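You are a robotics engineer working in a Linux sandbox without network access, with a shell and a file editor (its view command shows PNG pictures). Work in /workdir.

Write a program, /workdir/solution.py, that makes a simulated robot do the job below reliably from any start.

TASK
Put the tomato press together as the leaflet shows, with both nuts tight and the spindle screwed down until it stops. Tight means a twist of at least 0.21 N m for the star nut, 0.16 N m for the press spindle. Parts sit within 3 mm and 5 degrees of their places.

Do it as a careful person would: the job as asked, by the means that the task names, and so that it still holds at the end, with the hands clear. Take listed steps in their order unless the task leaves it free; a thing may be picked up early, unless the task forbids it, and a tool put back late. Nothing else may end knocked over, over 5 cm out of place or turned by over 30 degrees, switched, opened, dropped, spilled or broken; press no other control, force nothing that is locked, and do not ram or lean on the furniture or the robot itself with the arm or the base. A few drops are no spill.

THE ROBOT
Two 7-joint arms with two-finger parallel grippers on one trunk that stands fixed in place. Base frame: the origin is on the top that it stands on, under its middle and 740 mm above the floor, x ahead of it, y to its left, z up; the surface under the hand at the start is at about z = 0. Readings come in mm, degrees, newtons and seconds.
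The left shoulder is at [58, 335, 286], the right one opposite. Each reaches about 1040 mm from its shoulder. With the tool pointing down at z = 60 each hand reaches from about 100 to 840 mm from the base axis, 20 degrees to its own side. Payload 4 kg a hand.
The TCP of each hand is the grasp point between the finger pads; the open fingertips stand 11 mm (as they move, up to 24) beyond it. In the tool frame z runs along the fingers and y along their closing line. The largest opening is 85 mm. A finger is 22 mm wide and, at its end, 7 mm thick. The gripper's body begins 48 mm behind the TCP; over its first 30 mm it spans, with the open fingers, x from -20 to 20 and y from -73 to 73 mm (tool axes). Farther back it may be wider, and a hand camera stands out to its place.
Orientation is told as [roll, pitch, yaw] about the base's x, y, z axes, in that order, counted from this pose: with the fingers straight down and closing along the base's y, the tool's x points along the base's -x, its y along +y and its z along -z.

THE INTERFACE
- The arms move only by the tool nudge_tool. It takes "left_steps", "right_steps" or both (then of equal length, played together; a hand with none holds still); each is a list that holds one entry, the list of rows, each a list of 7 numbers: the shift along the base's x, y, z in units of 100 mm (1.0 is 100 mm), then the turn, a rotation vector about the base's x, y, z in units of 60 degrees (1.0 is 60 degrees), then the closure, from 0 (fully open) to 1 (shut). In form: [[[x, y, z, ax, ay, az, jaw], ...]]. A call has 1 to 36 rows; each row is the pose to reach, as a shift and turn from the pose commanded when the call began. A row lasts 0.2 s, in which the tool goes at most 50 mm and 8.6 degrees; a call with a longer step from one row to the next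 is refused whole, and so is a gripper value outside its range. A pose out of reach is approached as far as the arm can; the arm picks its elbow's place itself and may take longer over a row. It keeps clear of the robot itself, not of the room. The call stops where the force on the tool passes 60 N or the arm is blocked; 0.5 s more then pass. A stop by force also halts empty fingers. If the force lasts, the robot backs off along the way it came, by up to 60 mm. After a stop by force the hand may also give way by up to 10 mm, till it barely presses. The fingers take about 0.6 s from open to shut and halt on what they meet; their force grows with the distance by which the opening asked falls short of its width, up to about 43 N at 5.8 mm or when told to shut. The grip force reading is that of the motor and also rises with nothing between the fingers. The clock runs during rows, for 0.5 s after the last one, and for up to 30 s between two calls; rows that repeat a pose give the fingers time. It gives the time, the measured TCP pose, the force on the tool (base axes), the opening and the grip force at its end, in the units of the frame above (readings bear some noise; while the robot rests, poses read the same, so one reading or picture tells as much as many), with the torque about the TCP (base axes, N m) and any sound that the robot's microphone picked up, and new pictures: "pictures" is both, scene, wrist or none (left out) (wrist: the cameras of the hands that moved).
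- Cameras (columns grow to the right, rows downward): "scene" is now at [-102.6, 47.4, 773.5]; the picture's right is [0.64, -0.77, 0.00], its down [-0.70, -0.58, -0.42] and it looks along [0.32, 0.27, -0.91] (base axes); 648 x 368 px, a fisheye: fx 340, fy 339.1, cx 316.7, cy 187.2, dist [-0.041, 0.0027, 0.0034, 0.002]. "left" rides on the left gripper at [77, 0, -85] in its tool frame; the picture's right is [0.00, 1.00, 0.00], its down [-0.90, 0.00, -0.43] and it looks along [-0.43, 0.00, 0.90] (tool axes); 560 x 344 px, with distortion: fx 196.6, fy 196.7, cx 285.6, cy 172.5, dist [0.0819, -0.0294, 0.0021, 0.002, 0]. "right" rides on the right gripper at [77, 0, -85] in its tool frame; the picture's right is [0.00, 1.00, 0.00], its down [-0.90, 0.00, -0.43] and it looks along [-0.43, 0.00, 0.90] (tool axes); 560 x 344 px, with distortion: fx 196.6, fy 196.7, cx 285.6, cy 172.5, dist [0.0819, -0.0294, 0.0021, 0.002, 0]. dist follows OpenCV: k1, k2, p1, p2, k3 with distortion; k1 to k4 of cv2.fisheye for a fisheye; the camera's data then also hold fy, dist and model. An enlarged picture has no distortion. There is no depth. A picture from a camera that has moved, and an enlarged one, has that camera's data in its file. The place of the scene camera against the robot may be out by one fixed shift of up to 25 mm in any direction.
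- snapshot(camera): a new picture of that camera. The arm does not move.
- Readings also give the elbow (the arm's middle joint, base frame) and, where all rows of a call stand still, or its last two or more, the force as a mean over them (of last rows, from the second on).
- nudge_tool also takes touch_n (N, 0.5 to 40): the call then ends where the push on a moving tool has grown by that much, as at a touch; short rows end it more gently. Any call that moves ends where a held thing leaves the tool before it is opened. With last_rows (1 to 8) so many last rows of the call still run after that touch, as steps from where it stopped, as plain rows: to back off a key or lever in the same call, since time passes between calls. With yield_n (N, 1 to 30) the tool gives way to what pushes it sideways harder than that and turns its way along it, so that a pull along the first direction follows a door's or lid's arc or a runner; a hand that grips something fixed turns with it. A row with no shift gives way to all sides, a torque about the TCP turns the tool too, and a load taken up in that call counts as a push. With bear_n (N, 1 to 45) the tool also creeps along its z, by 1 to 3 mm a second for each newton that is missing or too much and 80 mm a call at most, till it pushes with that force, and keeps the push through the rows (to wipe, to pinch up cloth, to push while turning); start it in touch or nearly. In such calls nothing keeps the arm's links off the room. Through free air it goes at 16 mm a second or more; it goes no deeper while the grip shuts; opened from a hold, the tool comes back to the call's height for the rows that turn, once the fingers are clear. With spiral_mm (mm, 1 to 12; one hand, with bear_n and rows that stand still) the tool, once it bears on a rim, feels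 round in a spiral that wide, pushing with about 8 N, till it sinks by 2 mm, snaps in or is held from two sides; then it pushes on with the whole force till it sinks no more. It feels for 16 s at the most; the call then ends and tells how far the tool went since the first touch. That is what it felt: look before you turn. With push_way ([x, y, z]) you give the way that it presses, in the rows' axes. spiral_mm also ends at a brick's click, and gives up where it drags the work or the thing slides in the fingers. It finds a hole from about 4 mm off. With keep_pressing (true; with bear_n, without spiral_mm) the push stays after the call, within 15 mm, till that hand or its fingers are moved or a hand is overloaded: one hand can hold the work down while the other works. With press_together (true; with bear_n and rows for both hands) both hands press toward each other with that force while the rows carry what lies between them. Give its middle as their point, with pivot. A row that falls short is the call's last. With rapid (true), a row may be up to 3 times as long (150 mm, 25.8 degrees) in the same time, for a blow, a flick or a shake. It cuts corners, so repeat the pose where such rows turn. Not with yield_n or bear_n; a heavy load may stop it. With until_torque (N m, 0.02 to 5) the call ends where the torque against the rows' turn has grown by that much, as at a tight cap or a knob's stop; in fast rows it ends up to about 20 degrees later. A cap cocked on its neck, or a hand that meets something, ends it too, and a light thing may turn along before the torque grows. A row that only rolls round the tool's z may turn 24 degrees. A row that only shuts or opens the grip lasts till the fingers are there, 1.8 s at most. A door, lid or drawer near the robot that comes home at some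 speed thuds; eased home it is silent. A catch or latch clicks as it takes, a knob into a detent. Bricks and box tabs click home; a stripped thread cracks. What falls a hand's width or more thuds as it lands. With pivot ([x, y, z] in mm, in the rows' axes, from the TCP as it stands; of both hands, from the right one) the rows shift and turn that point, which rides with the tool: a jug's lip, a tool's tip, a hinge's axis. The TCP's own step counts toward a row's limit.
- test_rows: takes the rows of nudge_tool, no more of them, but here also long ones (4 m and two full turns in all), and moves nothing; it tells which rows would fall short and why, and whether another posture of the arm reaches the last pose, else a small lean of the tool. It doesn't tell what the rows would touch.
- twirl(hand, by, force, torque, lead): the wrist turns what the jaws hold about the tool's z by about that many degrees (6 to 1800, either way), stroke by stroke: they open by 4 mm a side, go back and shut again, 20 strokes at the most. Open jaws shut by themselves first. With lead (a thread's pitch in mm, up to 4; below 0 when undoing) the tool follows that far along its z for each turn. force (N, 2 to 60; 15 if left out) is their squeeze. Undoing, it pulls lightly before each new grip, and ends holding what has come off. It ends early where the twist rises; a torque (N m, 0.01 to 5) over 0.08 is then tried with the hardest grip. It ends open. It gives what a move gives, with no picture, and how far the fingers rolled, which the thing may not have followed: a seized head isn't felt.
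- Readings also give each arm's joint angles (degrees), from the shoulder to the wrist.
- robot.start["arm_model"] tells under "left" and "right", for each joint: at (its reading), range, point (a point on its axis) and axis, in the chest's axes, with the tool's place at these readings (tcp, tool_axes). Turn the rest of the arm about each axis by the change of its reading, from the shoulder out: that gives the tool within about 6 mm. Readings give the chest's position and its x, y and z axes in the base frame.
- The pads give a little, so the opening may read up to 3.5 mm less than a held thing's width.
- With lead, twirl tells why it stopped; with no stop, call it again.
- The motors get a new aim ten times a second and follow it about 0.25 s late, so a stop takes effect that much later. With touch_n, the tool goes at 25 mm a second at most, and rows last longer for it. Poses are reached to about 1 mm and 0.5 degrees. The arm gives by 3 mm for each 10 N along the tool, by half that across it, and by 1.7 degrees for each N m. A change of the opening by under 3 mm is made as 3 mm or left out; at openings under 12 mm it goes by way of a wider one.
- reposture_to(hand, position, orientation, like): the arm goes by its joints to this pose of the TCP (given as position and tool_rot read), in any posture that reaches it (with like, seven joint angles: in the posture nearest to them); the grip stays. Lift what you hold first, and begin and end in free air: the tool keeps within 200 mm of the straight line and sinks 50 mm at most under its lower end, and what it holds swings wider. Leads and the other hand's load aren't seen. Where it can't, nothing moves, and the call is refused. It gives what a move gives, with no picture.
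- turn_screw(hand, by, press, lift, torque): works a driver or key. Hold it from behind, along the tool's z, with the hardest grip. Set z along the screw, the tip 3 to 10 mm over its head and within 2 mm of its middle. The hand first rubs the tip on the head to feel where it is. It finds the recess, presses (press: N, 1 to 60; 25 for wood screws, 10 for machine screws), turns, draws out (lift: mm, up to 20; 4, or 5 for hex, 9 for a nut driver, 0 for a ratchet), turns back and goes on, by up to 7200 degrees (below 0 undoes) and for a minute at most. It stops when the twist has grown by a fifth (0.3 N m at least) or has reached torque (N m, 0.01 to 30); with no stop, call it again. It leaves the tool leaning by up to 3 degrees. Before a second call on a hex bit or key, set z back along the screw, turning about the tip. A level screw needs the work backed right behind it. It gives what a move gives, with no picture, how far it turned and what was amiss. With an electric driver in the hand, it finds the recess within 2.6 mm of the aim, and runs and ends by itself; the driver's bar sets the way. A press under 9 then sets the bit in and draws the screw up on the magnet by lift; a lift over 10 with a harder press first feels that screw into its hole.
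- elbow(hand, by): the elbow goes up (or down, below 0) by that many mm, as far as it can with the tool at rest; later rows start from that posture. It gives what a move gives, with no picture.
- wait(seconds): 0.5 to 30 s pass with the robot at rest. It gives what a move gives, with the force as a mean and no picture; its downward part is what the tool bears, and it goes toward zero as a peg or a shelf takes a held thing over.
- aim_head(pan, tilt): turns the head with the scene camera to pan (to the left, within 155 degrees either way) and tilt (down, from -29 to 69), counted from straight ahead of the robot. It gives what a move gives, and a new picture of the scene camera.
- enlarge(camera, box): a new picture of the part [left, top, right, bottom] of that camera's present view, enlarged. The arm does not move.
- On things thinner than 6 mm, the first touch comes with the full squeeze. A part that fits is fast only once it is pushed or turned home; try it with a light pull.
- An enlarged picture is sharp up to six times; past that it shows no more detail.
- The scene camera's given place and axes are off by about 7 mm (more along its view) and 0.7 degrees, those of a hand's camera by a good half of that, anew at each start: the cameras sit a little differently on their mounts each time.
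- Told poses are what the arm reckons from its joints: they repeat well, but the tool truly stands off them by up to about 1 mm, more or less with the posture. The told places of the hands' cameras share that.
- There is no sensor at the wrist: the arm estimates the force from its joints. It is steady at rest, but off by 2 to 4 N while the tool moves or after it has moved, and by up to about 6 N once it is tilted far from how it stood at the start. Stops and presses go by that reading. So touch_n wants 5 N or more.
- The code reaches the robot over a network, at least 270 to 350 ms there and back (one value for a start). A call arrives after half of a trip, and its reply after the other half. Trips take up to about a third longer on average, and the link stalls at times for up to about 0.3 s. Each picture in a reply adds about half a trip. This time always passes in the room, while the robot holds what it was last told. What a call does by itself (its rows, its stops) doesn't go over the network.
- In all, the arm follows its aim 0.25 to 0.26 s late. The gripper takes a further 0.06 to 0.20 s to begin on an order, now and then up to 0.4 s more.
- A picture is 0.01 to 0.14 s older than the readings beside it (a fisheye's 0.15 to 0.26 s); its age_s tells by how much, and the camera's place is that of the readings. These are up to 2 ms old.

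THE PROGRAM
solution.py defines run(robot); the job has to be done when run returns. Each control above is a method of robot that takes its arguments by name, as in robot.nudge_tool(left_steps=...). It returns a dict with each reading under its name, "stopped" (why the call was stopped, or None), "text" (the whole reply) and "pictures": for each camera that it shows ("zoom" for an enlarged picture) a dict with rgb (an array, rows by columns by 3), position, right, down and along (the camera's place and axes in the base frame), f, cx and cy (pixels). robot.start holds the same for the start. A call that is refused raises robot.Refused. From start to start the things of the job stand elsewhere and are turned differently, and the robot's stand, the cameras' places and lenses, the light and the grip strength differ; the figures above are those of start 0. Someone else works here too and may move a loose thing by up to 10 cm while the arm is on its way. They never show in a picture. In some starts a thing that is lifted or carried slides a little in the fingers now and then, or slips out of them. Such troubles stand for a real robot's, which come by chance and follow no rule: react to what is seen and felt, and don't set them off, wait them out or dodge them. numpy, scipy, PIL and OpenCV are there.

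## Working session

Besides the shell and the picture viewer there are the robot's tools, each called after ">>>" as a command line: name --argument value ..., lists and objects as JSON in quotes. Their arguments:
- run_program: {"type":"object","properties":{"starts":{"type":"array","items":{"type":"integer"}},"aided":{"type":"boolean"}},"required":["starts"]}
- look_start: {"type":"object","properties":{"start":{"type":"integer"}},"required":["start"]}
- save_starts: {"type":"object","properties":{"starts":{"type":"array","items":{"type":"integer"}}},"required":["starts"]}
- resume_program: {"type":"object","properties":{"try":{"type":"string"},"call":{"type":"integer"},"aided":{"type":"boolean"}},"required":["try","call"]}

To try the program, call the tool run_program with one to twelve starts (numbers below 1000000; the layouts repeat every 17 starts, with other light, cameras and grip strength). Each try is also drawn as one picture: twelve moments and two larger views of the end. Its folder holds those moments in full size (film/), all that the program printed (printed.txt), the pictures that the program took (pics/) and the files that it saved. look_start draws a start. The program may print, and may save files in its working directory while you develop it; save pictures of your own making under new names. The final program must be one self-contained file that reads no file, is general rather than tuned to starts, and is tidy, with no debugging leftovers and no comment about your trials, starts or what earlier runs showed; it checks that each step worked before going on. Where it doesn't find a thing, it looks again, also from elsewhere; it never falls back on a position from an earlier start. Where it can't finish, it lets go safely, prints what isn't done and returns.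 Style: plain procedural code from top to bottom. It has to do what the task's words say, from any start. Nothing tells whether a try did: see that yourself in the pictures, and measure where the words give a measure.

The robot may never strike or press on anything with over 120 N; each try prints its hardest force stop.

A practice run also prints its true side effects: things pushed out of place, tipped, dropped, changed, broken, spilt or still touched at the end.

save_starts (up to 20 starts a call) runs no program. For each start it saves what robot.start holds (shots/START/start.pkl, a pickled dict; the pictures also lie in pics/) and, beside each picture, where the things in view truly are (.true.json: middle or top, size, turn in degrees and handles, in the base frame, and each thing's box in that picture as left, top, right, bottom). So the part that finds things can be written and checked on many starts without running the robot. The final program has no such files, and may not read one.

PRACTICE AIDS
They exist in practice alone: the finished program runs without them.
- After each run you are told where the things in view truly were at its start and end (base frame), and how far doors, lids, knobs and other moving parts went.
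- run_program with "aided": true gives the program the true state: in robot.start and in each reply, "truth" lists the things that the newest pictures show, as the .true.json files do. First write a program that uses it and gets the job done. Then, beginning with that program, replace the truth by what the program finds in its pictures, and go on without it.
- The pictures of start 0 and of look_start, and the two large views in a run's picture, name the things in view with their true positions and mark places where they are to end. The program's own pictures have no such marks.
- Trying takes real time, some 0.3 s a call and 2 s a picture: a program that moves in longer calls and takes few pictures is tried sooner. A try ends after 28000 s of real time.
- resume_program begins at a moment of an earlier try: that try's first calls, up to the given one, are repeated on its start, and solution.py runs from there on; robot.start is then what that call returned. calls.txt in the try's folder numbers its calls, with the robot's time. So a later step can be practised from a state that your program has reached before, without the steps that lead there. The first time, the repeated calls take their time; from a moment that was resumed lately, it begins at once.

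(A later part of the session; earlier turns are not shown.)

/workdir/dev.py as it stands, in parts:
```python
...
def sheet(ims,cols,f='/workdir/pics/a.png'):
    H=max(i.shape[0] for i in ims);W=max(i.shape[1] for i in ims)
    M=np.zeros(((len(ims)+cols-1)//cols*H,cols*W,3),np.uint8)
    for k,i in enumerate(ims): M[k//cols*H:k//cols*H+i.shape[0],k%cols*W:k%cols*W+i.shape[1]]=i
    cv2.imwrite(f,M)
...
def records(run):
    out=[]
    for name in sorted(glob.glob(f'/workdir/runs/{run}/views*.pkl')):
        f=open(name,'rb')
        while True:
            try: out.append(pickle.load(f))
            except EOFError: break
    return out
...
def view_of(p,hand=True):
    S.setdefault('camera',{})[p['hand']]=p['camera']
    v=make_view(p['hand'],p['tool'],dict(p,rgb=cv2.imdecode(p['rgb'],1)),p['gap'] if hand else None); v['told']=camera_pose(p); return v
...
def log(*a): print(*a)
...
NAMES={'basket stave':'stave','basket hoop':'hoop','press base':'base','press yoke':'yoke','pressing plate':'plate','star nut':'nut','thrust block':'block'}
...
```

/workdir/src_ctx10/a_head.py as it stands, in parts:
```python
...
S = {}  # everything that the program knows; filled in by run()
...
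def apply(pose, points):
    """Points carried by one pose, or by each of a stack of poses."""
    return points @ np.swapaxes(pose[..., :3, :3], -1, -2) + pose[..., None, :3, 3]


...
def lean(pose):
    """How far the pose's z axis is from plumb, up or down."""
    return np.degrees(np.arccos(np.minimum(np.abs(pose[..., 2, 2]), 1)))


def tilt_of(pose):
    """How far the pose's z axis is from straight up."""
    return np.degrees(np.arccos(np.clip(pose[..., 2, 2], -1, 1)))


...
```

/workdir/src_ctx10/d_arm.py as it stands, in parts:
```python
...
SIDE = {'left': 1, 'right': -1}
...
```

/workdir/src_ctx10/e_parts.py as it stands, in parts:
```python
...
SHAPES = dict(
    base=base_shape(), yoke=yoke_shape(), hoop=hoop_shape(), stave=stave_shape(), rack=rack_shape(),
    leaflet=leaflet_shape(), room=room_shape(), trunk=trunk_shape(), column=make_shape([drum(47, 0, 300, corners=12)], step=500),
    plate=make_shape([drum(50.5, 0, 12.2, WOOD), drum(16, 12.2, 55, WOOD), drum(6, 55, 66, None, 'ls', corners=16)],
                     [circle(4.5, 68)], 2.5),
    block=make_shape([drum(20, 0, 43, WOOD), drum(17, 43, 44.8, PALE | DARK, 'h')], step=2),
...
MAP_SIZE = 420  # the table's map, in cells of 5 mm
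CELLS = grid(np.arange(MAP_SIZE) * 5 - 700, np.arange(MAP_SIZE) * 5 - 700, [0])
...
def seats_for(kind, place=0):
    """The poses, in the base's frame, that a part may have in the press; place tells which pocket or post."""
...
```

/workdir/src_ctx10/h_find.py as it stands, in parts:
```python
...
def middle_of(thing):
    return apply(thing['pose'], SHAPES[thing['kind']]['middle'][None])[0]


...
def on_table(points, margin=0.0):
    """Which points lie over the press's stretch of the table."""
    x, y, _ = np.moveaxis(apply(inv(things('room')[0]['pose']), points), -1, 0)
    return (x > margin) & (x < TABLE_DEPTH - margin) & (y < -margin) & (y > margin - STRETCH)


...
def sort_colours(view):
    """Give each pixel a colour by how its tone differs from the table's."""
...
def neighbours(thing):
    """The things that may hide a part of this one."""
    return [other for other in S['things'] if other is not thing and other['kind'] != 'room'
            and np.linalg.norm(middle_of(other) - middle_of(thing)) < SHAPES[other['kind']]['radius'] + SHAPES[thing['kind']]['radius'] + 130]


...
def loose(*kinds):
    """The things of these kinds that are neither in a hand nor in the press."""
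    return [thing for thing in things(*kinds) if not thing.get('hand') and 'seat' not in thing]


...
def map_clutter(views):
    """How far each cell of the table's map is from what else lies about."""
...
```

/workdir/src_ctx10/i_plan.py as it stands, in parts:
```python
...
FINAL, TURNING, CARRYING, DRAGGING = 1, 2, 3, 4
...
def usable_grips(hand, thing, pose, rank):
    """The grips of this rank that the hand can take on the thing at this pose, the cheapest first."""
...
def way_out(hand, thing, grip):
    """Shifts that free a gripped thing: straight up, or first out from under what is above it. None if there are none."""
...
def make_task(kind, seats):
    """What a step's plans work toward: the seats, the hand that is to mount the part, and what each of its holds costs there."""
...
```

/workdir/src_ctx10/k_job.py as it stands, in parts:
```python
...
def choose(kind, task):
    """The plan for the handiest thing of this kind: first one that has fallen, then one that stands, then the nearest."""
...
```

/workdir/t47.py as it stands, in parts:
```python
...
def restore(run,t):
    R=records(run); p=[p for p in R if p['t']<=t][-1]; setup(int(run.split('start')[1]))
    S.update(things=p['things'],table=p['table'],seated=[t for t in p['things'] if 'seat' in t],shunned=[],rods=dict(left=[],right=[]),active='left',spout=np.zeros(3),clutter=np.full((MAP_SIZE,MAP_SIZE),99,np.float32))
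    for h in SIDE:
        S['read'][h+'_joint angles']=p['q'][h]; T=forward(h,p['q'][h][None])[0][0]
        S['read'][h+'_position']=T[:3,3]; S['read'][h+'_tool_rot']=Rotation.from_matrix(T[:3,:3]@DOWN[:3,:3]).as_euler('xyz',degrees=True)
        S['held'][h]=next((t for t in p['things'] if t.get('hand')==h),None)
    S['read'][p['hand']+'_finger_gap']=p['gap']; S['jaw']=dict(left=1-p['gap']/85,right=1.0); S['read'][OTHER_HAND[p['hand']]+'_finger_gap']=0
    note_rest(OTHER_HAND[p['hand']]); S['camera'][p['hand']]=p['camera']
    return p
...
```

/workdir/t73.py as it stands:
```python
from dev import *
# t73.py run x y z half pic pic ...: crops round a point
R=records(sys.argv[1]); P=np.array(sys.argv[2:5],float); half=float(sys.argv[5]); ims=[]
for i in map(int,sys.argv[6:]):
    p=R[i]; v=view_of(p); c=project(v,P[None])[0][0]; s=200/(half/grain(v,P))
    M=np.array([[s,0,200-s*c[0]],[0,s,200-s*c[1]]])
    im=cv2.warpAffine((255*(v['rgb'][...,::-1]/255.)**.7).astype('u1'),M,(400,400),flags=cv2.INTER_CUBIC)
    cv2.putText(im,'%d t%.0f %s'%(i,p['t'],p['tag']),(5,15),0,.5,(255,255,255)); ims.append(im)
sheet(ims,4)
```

```bash
cd /workdir; cat > t79.py <<'E'
"""t79.py RUN: each loss -> where it truly lay, and when it was found"""
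from dev import *
import re
for d in sorted(glob.glob('runs/%s_start*'%sys.argv[1])):
    run=d[5:]; L=open(d+'/log.txt').read().splitlines(); R=records(run)
    for i,l in enumerate(L):
        w=l.split()
        if len(w)>2 and w[1]=='lost':
            kind,t=w[2],float(w[0])
            drop=[x for x in L[max(0,i-6):i] if 'TEST DROP' in x]
            at=np.array(re.findall(r'-?[\d.]+',drop[0].split('[')[1])[:3],float) if drop else None
            nxt=next((x for x in L[i+1:] if ' pick '+kind in x or 'STEP' in x or 'FAIL' in x),'9999 end'); t1=float(nxt.split()[0])
            tr=[(n,x) for n,p in enumerate(R) if t-0.5<p['t']<t1+.5 for x in p['truth'] if NAMES.get(x['name'])==kind]
            if kind in('stave','nut') and at is not None and tr: tr=[min(tr,key=lambda x:np.linalg.norm(np.array(x[1]['centre'])-at))]
            first=next((n for n,p in enumerate(R) if p['t']>t-.5),-1)
            if t1-t>45 or 'pick' not in nxt or os.environ.get('ALL'):
                print(run[9:],kind,'t',int(t),'pic',first,'drop',None if at is None else at.round().astype(int).tolist(),'true',tr and (tr[0][0],np.round(tr[0][1]['centre']).astype(int).tolist(),tr[0][1]['tilt']),'->',int(t1-t),nxt.split()[1])
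E
python3 t79.py 022; grep -h "  lost" runs/022*/log.txt | awk '{print $3}' | sort | uniq -c
```

```text
100 plate t 180 pic 25 drop None true [] -> 0 FAIL
100 block t 213 pic 27 drop [52, -107, 74] true (27, [48, -104, 23], 0) -> 71 pick
100 block t 294 pic 55 drop [58, -107, 152] true (55, [40, -94, 23], 0) -> 63 pick
100 block t 415 pic 88 drop [327, 294, 166] true (88, [334, 283, 41], 0) -> 38 FAIL
100 stave t 652 pic 124 drop [377, 121, 95] true (124, [399, 153, 5], 90) -> 75 pick
100 yoke t 974 pic 172 drop [381, 320, 270] true (172, [434, 307, 34], 32) -> 262 FAIL
100 nut t 1265 pic 206 drop [80, -46, 160] true (206, [-56, -225, 14], 90) -> 93 pick
100 nut t 1710 pic 234 drop None true (234, [247, 33, 13], 55) -> 378 FAIL
100 spindle t 2223 pic 393 drop [296, 568, 227] true [] -> 383 FAIL
101 plate t 128 pic 17 drop [401, 292, 173] true (17, [401, 294, 52], 0) -> 5 STEP
101 stave t 475 pic 68 drop [427, 573, 220] true (68, [379, 634, 5], 90) -> 85 pick
101 spindle t 1826 pic 271 drop [288, 69, 270] true [] -> 242 pick
101 spindle t 2130 pic 326 drop [82, 111, 212] true [] -> 35 FAIL
102 block t 246 pic 34 drop [215, 644, 166] true (34, [413, 519, 20], 90) -> 208 FAIL
102 stave t 493 pic 86 drop [237, 582, 230] true (86, [321, 571, 24], 113) -> 50 pick
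102 stave t 813 pic 130 drop [392, 542, 200] true (130, [404, 505, 5], 90) -> 46 pick
102 yoke t 1120 pic 176 drop None true (176, [189, 1186, 32], 0) -> 70 pick
102 yoke t 1202 pic 187 drop [304, 1188, 149] true (187, [236, 1123, 15], 87) -> 459 FAIL
102 nut t 1714 pic 290 drop [385, 262, 116] true (290, [368, 607, 11], 0) -> 88 pick
102 nut t 2115 pic 324 drop [420, 164, 93] true (324, [207, 507, 111], 0) -> 24 FAIL
102 spindle t 2198 pic 340 drop [517, 346, 86] true [] -> 109 FAIL
103 block t 279 pic 40 drop [397, 136, 166] true (40, [353, -86, 20], 90) -> 61 pick
103 block t 393 pic 51 drop None true (51, [161, 154, 20], 90) -> 49 pick
103 stave t 1068 pic 155 drop [404, 186, 270] true (155, [372, 238, 68], 0) -> 50 pick
103 stave t 1160 pic 166 drop [465, 162, 144] true (166, [372, 238, 68], 0) -> 68 pick
103 yoke t 1353 pic 197 drop [454, 324, 271] true (197, [496, 312, 95], 32) -> 79 pick
103 yoke t 1444 pic 205 drop [433, 575, 148] true (205, [418, 466, 41], 167) -> 75 FAIL
103 nut t 1888 pic 254 drop [305, 52, 160] true (254, [270, 306, 14], 90) -> 70 pick
103 nut t 1970 pic 261 drop [307, 244, 200] true [] -> 57 pick
103 spindle t 2563 pic 319 drop [419, 548, 227] true [] -> 105 FAIL
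104 block t 154 pic 18 drop [52, -110, 200] true (18, [-5, -122, 20], 90) -> 296 FAIL
104 stave t 561 pic 121 drop [471, 463, 184] true (121, [489, 405, 14], 79) -> 52 pick
105 stave t 546 pic 78 drop [426, 538, 153] true (78, [413, 560, 5], 90) -> 46 pick
106 plate t 92 pic 11 drop [-102, -118, 178] true (11, [-98, -115, 34], 0) -> 68 pick
106 plate t 171 pic 38 drop [-104, -117, 178] true (38, [-101, -114, 34], 0) -> 65 pick
106 plate t 246 pic 65 drop [-107, -117, 170] true [] -> 0 FAIL
106 block t 263 pic 67 drop [40, -227, 162] true (67, [-103, -199, 20], 90) -> 176 pick
106 block t 457 pic 118 drop [327, 69, 161] true (118, [244, -76, 20], 90) -> 70 pick
106 stave t 656 pic 144 drop [224, 516, 233] true (144, [275, 423, 10], 90) -> 77 pick
106 hoop t 1247 pic 230 drop [-151, 110, 45] true (230, [-97, 142, 8], 0) -> 197 pick
106 spindle t 2321 pic 320 drop [208, -79, 167] true [] -> 51 pick
106 spindle t 2385 pic 325 drop [380, -22, 270] true [] -> 263 FAIL
107 stave t 514 pic 71 drop [490, 169, 217] true [] -> 46 pick
107 stave t 713 pic 93 drop [503, 140, 158] true (93, [485, 108, 5], 90) -> 83 pick
107 nut t 930 pic 131 drop [321, 405, 159] true (131, [360, 76, 11], 0) -> 48 pick
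108 plate t 142 pic 18 drop [366, 354, 150] true (18, [435, 241, 26], 127) -> 46 pick
108 plate t 198 pic 23 drop [469, 213, 101] true (23, [409, 242, 26], 127) -> 401 FAIL
108 block t 717 pic 222 drop [326, 465, 169] true (222, [421, 426, 20], 90) -> 248 FAIL
108 stave t 1220 pic 351 drop [254, 638, 100] true (351, [246, 650, 5], 90) -> 60 pick
108 nut t 1697 pic 418 drop [441, 465, 197] true (418, [360, 290, 14], 90) -> 52 pick
     16 block
     12 hoop
     27 nut
     19 plate
     15 spindle
     30 stave
     14 yoke
```

```bash
cd /workdir; sed -n 1,400p runs/022_start100/log.txt | awk '$1>=56 && $1<=182' | grep -v "cand\|   fit\|   new" | cut -c1-170 | grep -v "pic .* search" | head -70; grep -c Traceback runs/022*/log.txt
```

```text
57     pic 8 survey
57 leaflet 0.4 [508.8 163.3] -44.7
57 leaflet 0.1 [-288.  -367.6] -27.1
57 STEP plate 0 cpu 19
57  task left 2.1
57   by joints 4 [ 46.   3. -17.  82.   1. 101.  -1.] [131.  17.  -0. 124.   2.  59.   3.]
87     pic 9 examine
90     pic 10 examine
90  pick plate left [-64.1 180.6  33. ] aim None lean 20.0 open 43 TRUE-est [-0.9 -0.6  1. ] yaw -148.0 tilt 0 z [0.0, 68.0]
93   feel  [-0.6 -0.4 -0.2] [-2.8 -1.1  0.6]
95   gap 31.6 [-2.9 -1.2  0.8] [-0.3  0.   0. ]
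97   lifted 31.6 [-1.3  0.1 -0.6] [-0.23, -0.19, -0.02]
97   by joints 5 [128.  25.  -4. 131.   4.  44.  -0.] [ 10.  21.   0. 112.   2.  67.   4.]
98   SOUND  joints allow a turn about the tool's z of: [250.0, -190.0] | chest position: [-0.1, -0.0, 286.0] | chest axes: [[1.0, 0.0, 0.0], [0.0, 1.0, 0.0], [0.0, 0.0, 1
98   TEST DROP plate [-67.7 176.8 178.7] lean 20.0
100   lost plate 0.0
100  task left 2.1
100   by joints 4 [126.  12.  -6. 124.   2.  64.   1.] [ 62.   2.  -0.  82.   0. 101.   0.]
112  task left 2.1
112   by joints 4 [ 59.   2.  -2.  82.  -0. 101.   0.] [132.  17.  -0. 123.   1.  59.   2.]
128     pic 16 examine
130     pic 17 examine
130  pick plate left [-66.  178.8  33. ] aim None lean 20.0 open 43 TRUE-est [-1.  -0.8  1. ] yaw -144.0 tilt 0 z [0.0, 68.0]
133   feel  [-0.2  0.5 -0.3] [-1.8 -0.6  1.1]
135   gap 31.6 [-1.9 -0.9  1.9] [-0.4  0.2  0. ]
136   lifted 31.6 [-2.2 -0.6 -0.5] [-0.03, -0.17, -0.03]
136   by joints 5 [128.  25.  -4. 130.   4.  44.  -1.] [ 10.  21.   0. 112.   2.  67.   4.]
140   SOUND  joints allow a turn about the tool's z of: [250.0, -190.0] | chest position: [-0.1, -0.0, 286.0] | chest axes: [[1.0, 0.0, 0.0], [0.0, 1.0, 0.0], [0.0, 0.0, 
140   TEST DROP plate [-69.3 175.2 177.9] lean 20.1
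142   lost plate 0.0
142  task left 2.1
142   by joints 4 [126.  13.  -6. 124.   2.  64.   1.] [ 62.   2.  -0.  82.   0. 101.   0.]
153  task left 2.1
153   by joints 4 [ 59.   2.  -3.  82.   0. 101.   0.] [132.  17.  -0. 123.   1.  59.   2.]
168     pic 23 examine
170     pic 24 examine
173  pick plate left [-66.4 178.3  33. ] aim None lean 20.0 open 43 TRUE-est [-0.6 -1.3  1. ] yaw -144.0 tilt 0 z [0.0, 68.0]
175   feel  [ 0.2  0.6 -0.7] [-1.4 -2.3  2. ]
177   gap 31.6 [-1.7 -2.4  2.7] [-0.1  0.4 -0.6]
178   lifted 32.1 [-0.4 -0.9  1.8] [0.01, -0.03, 0.08]
178   by joints 5 [131.  25.  -7. 131.  10.  44.   3.] [ 10.  21.   0. 112.   2.  67.   4.]
180   STOPPED nudge_tool stopped in row 2 (left hand): the held thing left the tool; the commanded pose is now the measured one
180   lost plate 0.0
180  task left 2.1
180 FAIL plate 0
180 STEP block 0 cpu 24
180  task left 0.2
180   by joints 5 [132.  18.  -7. 128.   8.  54.   6.] [-60.   2.  -0.  82.   0.  96.   0.]
runs/022_start100/log.txt:0
runs/022_start101/log.txt:0
runs/022_start102/log.txt:0
runs/022_start103/log.txt:0
runs/022_start104/log.txt:0
runs/022_start105/log.txt:0
runs/022_start106/log.txt:0
runs/022_start107/log.txt:0
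runs/022_start108/log.txt:0
```

```bash
cd /workdir; f() { awk -v a=$2 -v b=$3 '$1>=a && $1<=b' runs/022_start$1/log.txt | grep -v "cand\|by joints\|  feel\|lifted\|  gap\|SOUND\|pic .* search" | grep -v "   fit" | sed 's/  */ /g' | cut -c1-${4:-120}; }; f 102 240 455; echo; f 104 150 450; echo; f 108 712 965
```

```text
244 TEST DROP block [214.9 644.3 166.2] lean 20.1
246 lost block 0.0
249 pic 34 locate_press
249 base [0.3 0.8 0. ] [ 0. 0. -0.3] 0.0 support 0.90 TRUE-est [ 1.3 0.6 -0.1] yaw -95.0 tilt 0 z [0.0, 112.0]
249 pic 35 inspect
249 sits [-1.4 -0.2 -0.8] 0.2 support 0.35 TRUE-est [ 194.3 -122.4 -77.4] yaw 61.0 tilt 90 z [-8.0, 48.0]
252 pic 36 hunt
261 pic 37 hunt
274 pic 38 hunt
274 fallen block [217.7 640.3 97. ] 151.7 0.65 0.15 TRUE-est [ 195.3 -121.3 -77. ] yaw 61.0 tilt 90 z [-8.0, 48.0]
288 pic 39 borne_out_again
297 pic 40 borne_out_again
302 pic 41 borne_out_again
302 ghost block [217.7 640.3 97. ]
304 pic 42 hunt
304 task left 0.2
349 fallen block [413.3 520.6 20. ] 90.0 0.83 0.18 TRUE-est [-0.3 -1.6 -0. ] yaw 61.0 tilt 90 z [-8.0, 48.0]
362 pic 63 borne_out_again
376 pic 64 borne_out_again
381 pic 65 borne_out_again
381 task left 0.2
391 pic 66 examine
393 pic 67 examine
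393 gone block [414. 517. 20.] shown 1.00 own 0.41 bare 0.48
393 task left 0.2
412 fallen block [413.7 520.3 20. ] 90.0 0.88 0.21 TRUE-est [-0.7 -1.3 -0. ] yaw 61.0 tilt 90 z [-8.0, 48.0]
425 pic 78 borne_out_again
439 pic 79 borne_out_again
444 pic 80 borne_out_again
444 task left 0.2
454 pic 81 examine
454 gone block [412.2 518.9 20. ] shown 1.00 own 0.65 bare 0.15
454 task left 0.2
454 FAIL block 0
454 STEP stave 0 cpu 106
454 task left 0.2

152 TEST DROP block [ 52.4 -110. 199.6] lean 20.0
154 lost block 0.0
163 pic 18 hunt
163 task left 0.2
226 fallen block [320.1 267.1 96.7] 138.8 0.74 0.20 TRUE-est [-325.1 -389.1 -76.7] yaw 42.0 tilt 90 z [-7.0, 47.0]
242 pic 44 borne_out_again
251 pic 45 borne_out_again
256 pic 46 borne_out_again
256 ghost block [320.1 267.1 96.7]
259 gone stave [338. 707.8 50. ] shown 0.44 own 0.00 bare 0.75
259 new stave score 0.34
259 fallen block [ -4.1 -122.5 20. ] 90.0 0.86 0.23 TRUE-est [-0.9 0.5 -0. ] yaw 42.0 tilt 90 z [-7.0, 47.0]
259 ghost block [ -4.1 -122.5 20. ]
315 fallen block [ -3.9 -123.8 20. ] 90.0 0.72 0.15 TRUE-est [-1.1 1.8 -0. ] yaw 42.0 tilt 90 z [-7.0, 47.0]
315 ghost block [ -3.9 -123.8 20. ]
315 task left 0.2
371 gone stave [614.3 721.3 5. ] shown 0.95 own 0.70 bare 0.20
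371 new stave score 0.35
371 fallen block [ -1.8 -118.8 20. ] 90.0 0.87 0.21 TRUE-est [-3.2 -3.2 -0. ] yaw 42.0 tilt 90 z [-7.0, 47.0]
371 ghost block [ -1.8 -118.8 20. ]
391 fallen block [ -3.9 -122.6 20. ] 90.0 0.86 0.24 TRUE-est [-1.1 0.6 -0. ] yaw 42.0 tilt 90 z [-7.0, 47.0]
391 ghost block [ -3.9 -122.6 20. ]
450 fallen block [ -4. -124. 20.] 90.0 0.75 0.19 TRUE-est [-1. 2. -0.] yaw 42.0 tilt 90 z [-7.0, 47.0]
450 ghost block [ -4. -124. 20.]
450 task left 0.2
450 FAIL block 0
450 STEP stave 0 cpu 159
450 task left 0.3

715 TEST DROP block [325.8 465.2 168.7] lean 19.7
717 lost block 0.0
719 pic 222 locate_press
719 base [ 0.1 -1.3 -0.1] [-0. -0. -0.2] -0.1 support 0.91 TRUE-est [-0.2 -0.8 0. ] yaw 175.0 tilt 0 z [0.0, 112.0]
719 pic 223 inspect
719 sits [ 0. 0.4 22.8] 0.4 support 0.44 TRUE-est [113.7 -59.8 -77.3] yaw 150.0 tilt 90 z [-3.0, 43.0]
722 pic 224 hunt
722 fallen block [421.4 425.8 20. ] 90.0 0.80 0.34 TRUE-est [-0.4 0.2 -0. ] yaw 150.0 tilt 90 z [-3.0, 43.0]
731 pic 225 borne_out_again
740 pic 226 borne_out_again
740 task left 0.2
767 gone block [419.3 425.2 20. ] shown 1.00 own 0.44 bare 0.44
815 gone stave [485.8 832.3 5. ] shown 0.78 own 0.64 bare 0.29
815 new stave score 0.42
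848 task left 0.2
896 gone block [418.5 429.7 20. ] shown 1.00 own 0.56 bare 0.00
921 gone stave [494. 833. 5.] shown 0.93 own 0.50 bare 0.21
921 new stave score 0.45
938 gone block [416.3 427.9 20. ] shown 0.85 own 0.35 bare 0.61
965 task left 0.2
965 FAIL block 0
965 STEP stave 0 cpu 233
965 task left 0.7
```

```bash
cd /workdir; python3 t73.py 022_start102 413 519 20 50 36 37 42 63 65 66 67 81; cp pics/a.png pics/b.png;  python3 t73.py 022_start108 421 426 20 50 224 225 226 227
```

```text
(no output)
```

View /workdir/pics/b.png

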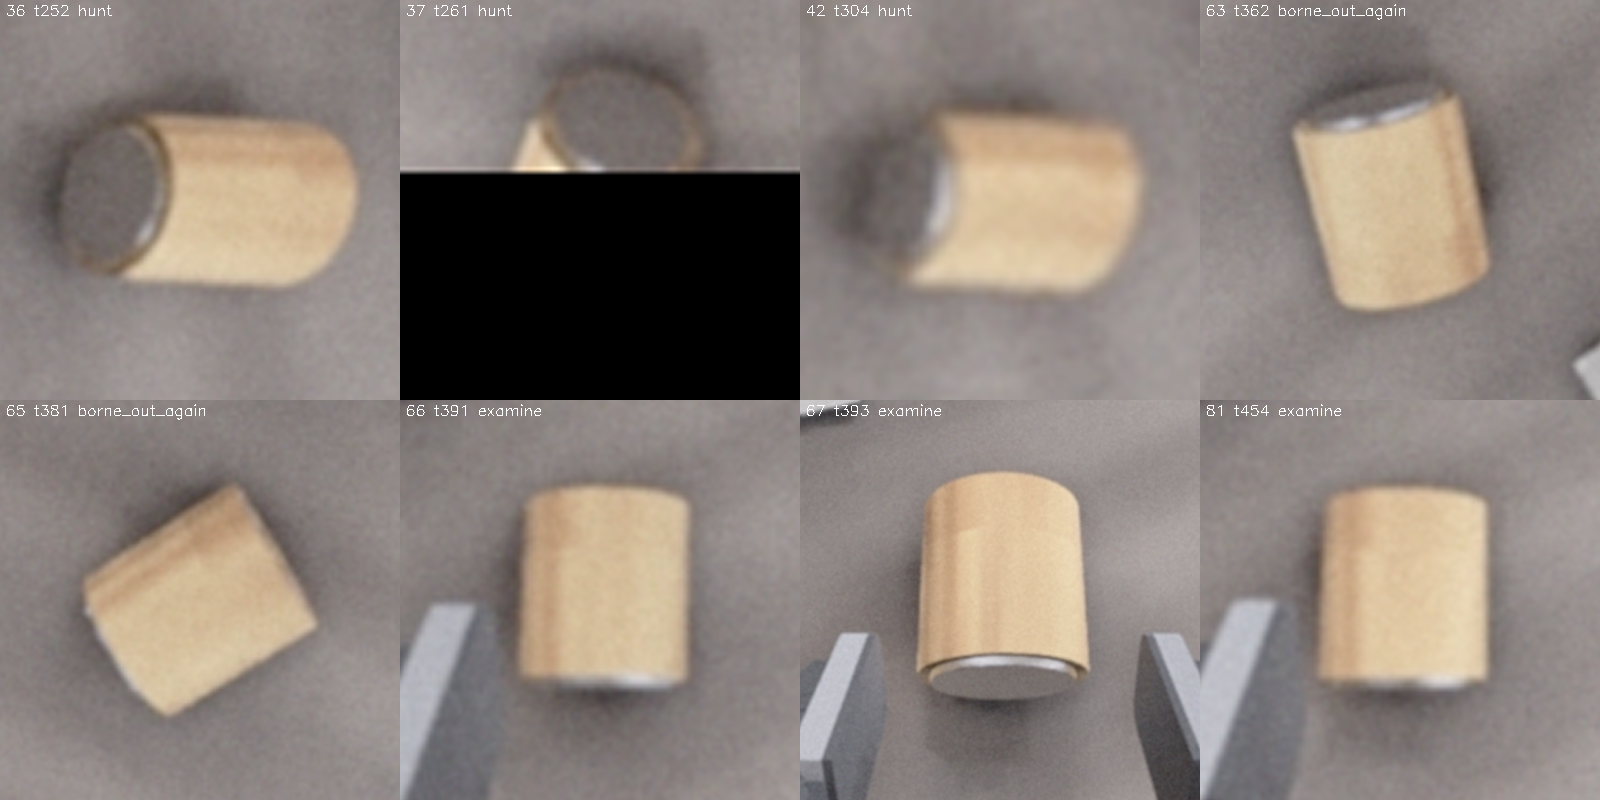

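View /workdir/pics/a.png

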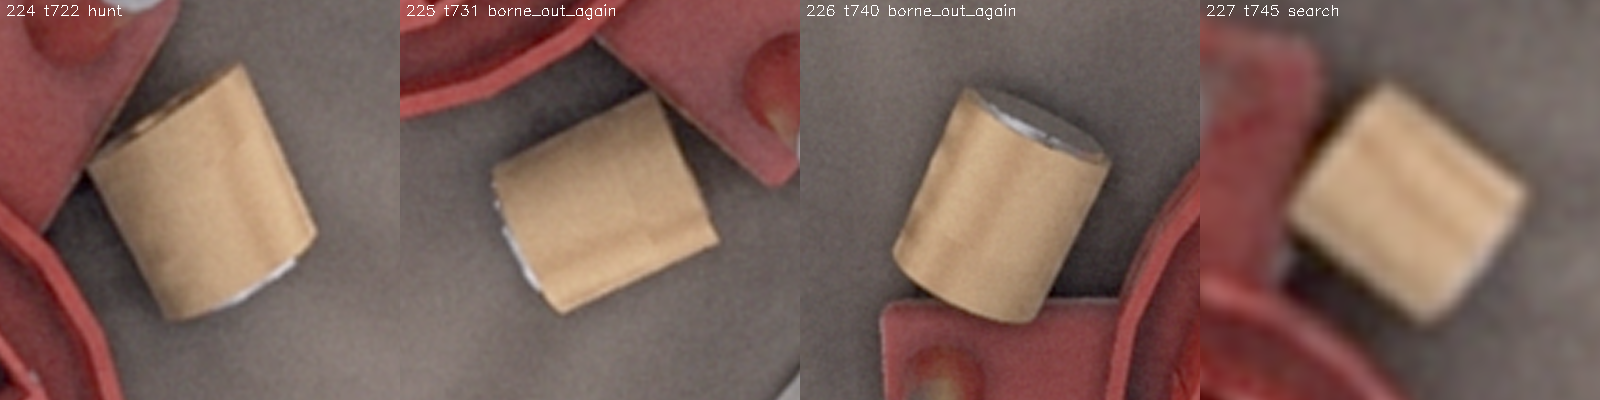

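```bash
cd /workdir; f() { awk -v a=$2 -v b=$3 '$1>=a && $1<=b' runs/022_start$1/log.txt | grep -v "cand\|by joints\|  feel\|lifted\|  gap\|SOUND\|pic .* search" | grep -v "   fit" | sed 's/  */ /g' | cut -c1-${4:-120}; }; f 103 270 790 100 | grep -v "pic\|task"; echo; f 108 140 600 | grep -v task | head -50
```

```text
277 TEST DROP block [397.4 136. 166.5] lean 0.1
279 lost block 0.0
283 fallen block [356.3 -82.6 26.9] 121.5 0.73 0.16 TRUE-est [-3.3 -3.4 -6.9] yaw -93.0 tilt 90 z [-
303 gone block [355.3 -84.6 26.4] shown 0.85 own 0.65 bare 0.04
303 fallen block [352.4 -86.3 20. ] 90.0 0.97 0.48 TRUE-est [ 0.6 0.3 -0. ] yaw -93.0 tilt 90 z [-7.
348 load block [0.2 0. 0.4] [0. 0.2 0.1] support 1.00 TRUE-est [-0. 0.1 -0.6] yaw -156.0 tilt 91 z [
351 load block [-0.1 0. 0.1] [ 0. -0.1 0.1] support 0.99 TRUE-est [ 0.3 -0.5 -0.5] yaw -155.0 tilt 9
393 STOPPED nudge_tool stopped in row 9 (left hand): the held thing left the tool; the commanded pos
393 lost block 0.0
414 fallen block [159.1 153.6 20. ] 90.0 0.79 0.17 TRUE-est [ 1.9 0.4 -0. ] yaw -81.0 tilt 90 z [-4.
450 load block [-0.8 -0.1 0.8] [ 0.1 -0.9 0.1] support 0.65 TRUE-est [1. 1.4 0.7] yaw -54.0 tilt 90 
453 load block [ 0.1 0. -0.2] [-0. 0.8 -0. ] support 0.64 TRUE-est [ 1.9 1.1 -0.5] yaw -56.0 tilt 91
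482 load block [-1.6 -0.2 1.8] [0.4 2.8 0. ] support 0.78 TRUE-est [ 1. 0.5 -1. ] yaw -118.0 tilt 18
485 load block [ 0.3 0. -0.2] [ 0. -0.1 -0. ] support 0.90 TRUE-est [ 1.5 0.1 -0.8] yaw -118.0 tilt 
504 load block [ 0.4 0. -0.8] [ 0.2 1. -0.1] support 0.63 TRUE-est [ 1.3 1.3 -0.6] yaw -93.0 tilt 18
504 base [ 0.1 0.3 -0. ] [0. 0. 0.1] -0.0 support 0.93 TRUE-est [ 0.9 -0.9 -0. ] yaw -135.0 tilt 0 z
508 load block [ 1.1 -0. -1.6] [-0. -0.3 0. ] support 0.74 TRUE-est [-0.2 0.2 -1.9] yaw -93.0 tilt 1
508 base [ 0.5 -0.4 -0.1] [ 0. -0. -0.] -0.1 support 0.93 TRUE-est [ 0.4 -0.5 0.1] yaw -135.0 tilt 0
512 seat height [ 0.3 13.2]
529 spiral None [ 0.4 0.2 13. ]
531 load block [-0.2 0. 0. ] [0. 0. 0.] support 0.69 TRUE-est [ 0.1 0.6 -1.5] yaw -92.0 tilt 180 z [
531 base [-0.2 -0.3 -1.3] [ 0. -0. -0.1] -1.3 support 0.92 TRUE-est [ 0.5 -0.2 1.3] yaw -135.0 tilt 
535 seat height [ 2. 14.1]
552 spiral None [-0.7 -1.7 14.2]
555 load block [-0.3 0. 0.1] [-0. 0.6 0.1] support 0.73 TRUE-est [-0.1 0.6 -1.1] yaw -93.0 tilt 180 
555 base [ 0.2 0.3 -0.5] [ 0. -0. 0.] -0.5 support 0.92 TRUE-est [ 0.3 -0.4 0.5] yaw -135.0 tilt 0 z
558 seat height [ 1.5 13.5]
576 spiral None [ 1.2 0.5 13.5]
578 load block [-0.2 -0. 0.2] [-0. 0.4 0.1] support 0.67 TRUE-est [ 0.8 0.6 -1.3] yaw -92.0 tilt 180
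578 base [-0.5 0.1 -0.3] [ 0. -0. -0.] -0.3 support 0.92 TRUE-est [ 0.8 -0.5 0.3] yaw -135.0 tilt 0 
582 seat height [ 2.2 12.8]
599 spiral None [-0.8 1.6 12.8]
602 load block [-0.2 0. 0. ] [0.1 0.3 0. ] support 0.64 TRUE-est [ 0.2 0.3 -1.8] yaw -93.0 tilt 179 
602 base [ 0.3 -0.3 0.1] [ 0. -0. 0.] 0.1 support 0.91 TRUE-est [ 0.5 -0.3 -0.1] yaw -135.0 tilt 0 z
605 seat height [ 1.6 12.4]
622 spiral None [ 1.7 -1.6 12.4]
628 load block [-0.2 0. 0.1] [-0.1 0.1 0.1] support 0.62 TRUE-est [ 1.4 0.5 -1.2] yaw -137.0 tilt 17
628 gone nut [102.2 -7.8 11. ] shown 1.00 own 0.00 bare 0.00
631 load block [ 0. -0. 0.] [0. 0.1 0. ] support 0.61 TRUE-est [ 1.5 0.7 -0.6] yaw -137.0 tilt 179 z
639 base [ 1.1 -0.5 -0.6] [-0. -0. 0.1] -0.6 support 0.92 TRUE-est [-0.6 0.3 0.6] yaw -135.0 tilt 0 
639 sits [-0.3 1.1 0.5] 0.5 support 0.34 TRUE-est [ -50.4 -190. -73.8] yaw -137.0 tilt 180 z [0.0, 4
648 gone block [350.2 100.3 22.4] shown 1.00 own 0.00 bare 0.00
653 gone stave [692.8 405.9 17.4] shown 0.94 own 1.00 bare 0.00
653 new stave score 0.35
653 fallen block [416.4 274.2 89.2] 91.6 0.63 0.16 TRUE-est [ -65.4 -172.2 -66.2] yaw -137.0 tilt 18
680 ghost block [416.4 274.2 89.2]
683 fallen block [350.1 101.5 22.4] 180.0 0.99 0.48 TRUE-est [0.9 0.5 0.6] yaw -137.0 tilt 180 z [0.
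718 load block [0. 0. 0.2] [ 0.1 -0.1 -0.1] support 0.94 TRUE-est [ 0.4 0.2 -0.6] yaw 141.0 tilt 90 
721 load block [ 0. 0. -0.] [ 0. -0. -0.] support 0.91 TRUE-est [-0.2 -0.3 -0.5] yaw 140.0 tilt 90 z
750 load block [-2. 0. 1.9] [ 0.1 3.1 -0.1] support 0.93 TRUE-est [1.9 1.1 0.7] yaw 78.0 tilt 0 z [1
750 gone holder [202.4 -7.6 17.5] shown 1.00 own 0.52 bare 0.00
753 load block [-0.1 0. 0.2] [ 0. -0. -0.1] support 0.93 TRUE-est [1.3 1.2 1.6] yaw 78.0 tilt 3 z [1
772 load block [ 0.3 -0.1 -0.1] [-0. 0.5 0.1] support 0.97 TRUE-est [ 0.2 -0.7 -0.6] yaw 107.0 tilt 
772 base [-1.9 1.1 -0.2] [0. 0. 0.] -0.2 support 0.91 TRUE-est [ 1.3 -0.8 0.1] yaw -135.0 tilt 0 z [
776 load block [ 0. -0.1 0.1] [-0.1 -0.4 0.1] support 0.93 TRUE-est [-0.6 -0.4 0.1] yaw 108.0 tilt 1
776 base [ 0.8 -0.5 -0.6] [ 0. -0. -0.] -0.6 support 0.94 TRUE-est [ 0.4 -0.3 0.5] yaw -135.0 tilt 0
780 seat height [0.5 1. ]
783 sits [-0.2 -0.3 0.8] 0.3 support 0.96 TRUE-est [-0.4 -0.6 1.2] yaw 108.0 tilt 0 z [75.0, 120.0]
783 STEP stave 0 cpu 76
788 fallen stave [573.4 427.6 50. ] 0.0 0.68 0.24 TRUE-est [-0.4 0.4 -0. ] yaw -70.0 tilt 0 z [0.0, 

140 TEST DROP plate [365.9 353.8 149.8] lean 19.6
142 lost plate 0.0
144 pic 18 hunt
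144 fallen plate [434.9 239.9 26.3] 129.0 0.59 0.20 TRUE-est [ 0.1 1.1 -0.3] yaw -47.0 tilt 127 z [-46.0, 98.0]
156 pic 19 borne_out_again
165 pic 20 borne_out_again
183 pic 21 examine
188 pic 22 examine
188 pick plate right [432.3 242.3 26.3] aim 2 lean 60.8 open 43 TRUE-est [ 2.7 -1.3 -0.3] yaw -47.0 tilt 127 z [-46.0, 9
196 TEST DROP plate [468.7 213.4 101.4] lean 57.5
198 lost plate 0.0
202 pic 23 hunt
202 fallen plate [408.6 240.8 26.3] 129.0 0.67 0.23 TRUE-est [ 0.4 1.2 -0.3] yaw -58.0 tilt 127 z [-51.0, 104.0]
212 pic 24 borne_out_again
226 pic 25 examine
230 pic 26 examine
355 gone spindle [448.7 64.4 17.9] shown 1.00 own 0.40 bare 0.60
355 new spindle score 0.32
376 gone spindle [443.5 65.5 17.9] shown 1.00 own 0.50 bare 0.50
376 new spindle score 0.29
599 FAIL plate 0
599 STEP block 0 cpu 133
```

```bash
cd /workdir; cat > t80.py <<'E'
"""t80.py RUN t kind [x y]: the planner on the state at that time (for the loose thing nearest x y)"""
from t47 import *
import dev
dev.log=lambda *a:None; dev.check=lambda t:''
run,t,kind=sys.argv[1],float(sys.argv[2]),sys.argv[3]
p=restore(run,t); S['fallen']=set()
th=loose(kind); th=min(th,key=lambda x:np.linalg.norm(middle_of(x)[:2]-np.array(sys.argv[4:6],float))) if len(sys.argv)>4 else th[0]
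print(middle_of(th),'tilt',round(tilt_of(th['pose'])),'axis',th['pose'][:3,2],'near',[(o['kind'],middle_of(o).round().tolist()) for o in neighbours(th) if np.linalg.norm(middle_of(o)-middle_of(th))<200])
task=make_task(kind,seats_for(kind,int(os.environ.get('PLACE',0)))); print('task',task['fitter'],task['cost'])
for h in SIDE:
    for r in (FINAL,TURNING,CARRYING,DRAGGING): 
        g=usable_grips(h,th,th['pose'],r)
        if g: print(h,r,len(g),[(round(x['cost'],1),round(lean(th['pose']@x['pose'])),way_out(h,th,x) is not None) for x in g[:4]])
t0=time.time(); pl=choose(kind,task)
print(pl and (pl['hand'],pl['thing']['kind'],'aim',pl['aim'],round(pl['cost'],1),pl['grip']['width'],round(lean(pl['thing']['pose']@pl['grip']['pose']))),round(time.time()-t0,1))
E
python3 t80.py 022_start108 230 plate; python3 t80.py 022_start108 233 plate; python3 t80.py 022_start108 740 block; python3 t80.py 022_start102 1300 yoke;  f() { awk -v a=$2 -v b=$3 '$1>=a && $1<=b' runs/022_start$1/log.txt | grep -v "cand\|by joints\|  feel\|lifted\|  gap\|SOUND\|pic .* search" | grep -v "   fit" | sed 's/  */ /g' | cut -c1-${4:-120}; }; f 102 1110 1665 | grep -v "stave\|nut"
```

```text
[409.82 240.83  26.28] tilt 129 axis [-0.35 -0.69 -0.63] near [('hoop', [284.0, 283.0, 8.0]), ('holder', [348.0, 137.0, 18.0]), ('spindle', [442.0, 66.0, 18.0])]
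task left 1.9878091746818676
left 2 1 [(np.float64(4.3), 61, True)]
('left', 'plate', 'aim', 2, np.float64(8.2), 32, 61) 0.2
[409.82 240.83  26.28] tilt 129 axis [-0.35 -0.69 -0.63] near [('hoop', [284.0, 283.0, 8.0]), ('holder', [348.0, 137.0, 18.0]), ('spindle', [442.0, 66.0, 18.0])]
task left 1.9878091746818676
left 2 1 [(np.float64(4.3), 61, True)]
('left', 'plate', 'aim', 2, np.float64(8.2), 32, 61) 0.2
[421.37 425.77  20.  ] tilt 90 axis [-0.49 -0.87  0.  ] near [('base', [308.0, 497.0, 56.0]), ('plate', [407.0, 244.0, 26.0]), ('hoop', [284.0, 283.0, 8.0])]
task left 0.16000000000000003
right 2 2 [(np.float64(3.1), 38, True), (np.float64(3.6), 38, True)]
('right', 'block', 'aim', 1, np.float64(7.8), 40, 38) 0.1
[ 235.63 1122.98   15.3 ] tilt 86 axis [0.11 0.99 0.07] near [('rack', [214.0, 951.0, 13.0]), ('stave', [314.0, 950.0, 11.0]), ('stave', [389.0, 1027.0, 5.0]), ('stave', [291.0, 1075.0, 5.0])]
task left 0.11918133913415804
None 0.1
1110 pic 174 examine
1113 pic 175 examine
1113 pick yoke left [ 196. 1164.5 32. ] aim 1 lean 28.7 open 37 TRUE-est [1. 1.5 0. ] yaw 6.0 tilt 0 z [0.0, 64.0]
1120 STOPPED nudge_tool stopped in row 3 (left hand): the held thing left the tool; the commanded pose is now the measur
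1120 lost yoke 0.0
1124 pic 176 hunt
1124 fallen yoke [ 190.4 1185.2 32. ] 0.0 0.83 0.30 TRUE-est [-1.4 0.8 -0. ] yaw 5.0 tilt 0 z [0.0, 64.0]
1139 pic 177 borne_out_again
1139 task left 0.1
1145 gone yoke [ 189.4 1179. 32. ] shown 0.83 own 0.67 bare 0.15
1145 gone yoke [ 189.4 1179. 32. ] shown 0.83 own 0.67 bare 0.15
1145 fallen yoke [ 188.4 1187.9 32. ] 0.0 0.86 0.28 TRUE-est [ 0.6 -1.9 -0. ] yaw 5.0 tilt 0 z [0.0, 64.0]
1173 pic 183 borne_out_again
1182 pic 184 borne_out_again
1182 task left 0.1
1187 pic 185 examine
1190 pic 186 examine
1190 pick yoke left [ 188.8 1183.3 32. ] aim 1 lean 56.0 open 81 TRUE-est [ 0.2 2.7 -0. ] yaw 5.0 tilt 0 z [0.0, 64.0]
1200 TEST DROP yoke [ 303.8 1188.4 148.8] lean 55.9
1202 lost yoke 0.0
1204 pic 187 hunt
1204 fallen yoke [ 238.2 1121.5 15.3] 86.0 0.78 0.32 TRUE-est [-2.2 1.5 -0.3] yaw -6.0 tilt 87 z [-2.0, 32.0]
1230 pic 188 borne_out_again
1230 task left 0.1
1234 new yoke score 0.29
1234 task left 0.1
1455 new block score 0.16
1455 task left 0.1
1587 gone block [190.4 -18.5 22.4] shown 1.00 own 0.41 bare 0.19
1587 gone block [190.4 -18.5 22.4] shown 1.00 own 0.41 bare 0.19
1587 gone block [190.4 -18.5 22.4] shown 1.00 own 0.33 bare 0.30
1651 gone block [190.4 -18.5 22.4] shown 1.00 own 0.37 bare 0.22
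1651 gone block [190.4 -18.5 22.4] shown 1.00 own 0.37 bare 0.22
1661 task left 0.1
1661 FAIL yoke 0
1661 task left 1.6
```

```bash
cd /workdir; python3 - <<'E'
s=open('t47.py').read()
s=s.replace("""    S.update(things=p['things'],table""","""    V=[view_of(q) for q in R[:12] if q['tag']=='survey']; first=next(q for q in R if q['tag']!='survey'); S.update(things=first['things'],table=first['table'])
    [sort_colours(v) for v in V]; map_clutter(V); clutter=S['clutter']
    S.update(things=p['things'],table""").replace("clutter=np.full((MAP_SIZE,MAP_SIZE),99,np.float32))","clutter=clutter,fallen=set(),dropped=[])")
open('t47.py','w').write(s)
E
python3 t80.py 022_start108 230 plate;  python3 t80.py 022_start108 740 block; cat > t81.py <<'E'
"""t81.py RUN t: map of things and clutter"""
from t47 import *
ims=[]
for a in sys.argv[1:]:
    run,t=a.split(':'); restore(run,float(t))
    im=np.full((MAP_SIZE,MAP_SIZE,3),255,np.uint8); im[on_table(CELLS).reshape(MAP_SIZE,-1)]=200; im[S['clutter']<-11]=(0,0,255)
    im=cv2.resize(im,None,fx=2,fy=2,interpolation=0)
    for th in S['things']:
        if th['kind']=='room': continue
        for so in SHAPES[th['kind']]['solids']:
            c=(apply(th['pose'],np.vstack([so['low'],so['high']]))[:,1::-1]+700)/2.5
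            cv2.polylines(im,[cv2.convexHull(np.round(c).astype(np.int32))],True,(200,0,0) if th['kind']!='stave' else (0,120,0))
    im=im[::-1,::-1][140:720,50:700].copy(); cv2.putText(im,a,(5,15),0,.5,(0,0,0)); ims.append(im)
sheet(ims,3)
E
python3 t81.py 022_start108:740 022_start102:1300 022_start104:300 022_start106:200 022_start100:1100 022_start101:1600
```

```text
[409.82 240.83  26.28] tilt 129 axis [-0.35 -0.69 -0.63] near [('hoop', [284.0, 283.0, 8.0]), ('holder', [348.0, 137.0, 18.0]), ('spindle', [442.0, 66.0, 18.0])]
task left 1.9878091746818676
left 2 1 [(np.float64(4.3), 61, True)]
('left', 'plate', 'aim', 2, np.float64(8.2), 32, 61) 0.2
[421.37 425.77  20.  ] tilt 90 axis [-0.49 -0.87  0.  ] near [('base', [308.0, 497.0, 56.0]), ('plate', [407.0, 244.0, 26.0]), ('hoop', [284.0, 283.0, 8.0])]
task left 0.16000000000000003
right 2 2 [(np.float64(3.1), 38, True), (np.float64(3.6), 38, True)]
('right', 'block', 'aim', 1, np.float64(7.6), 40, 38) 0.1
```

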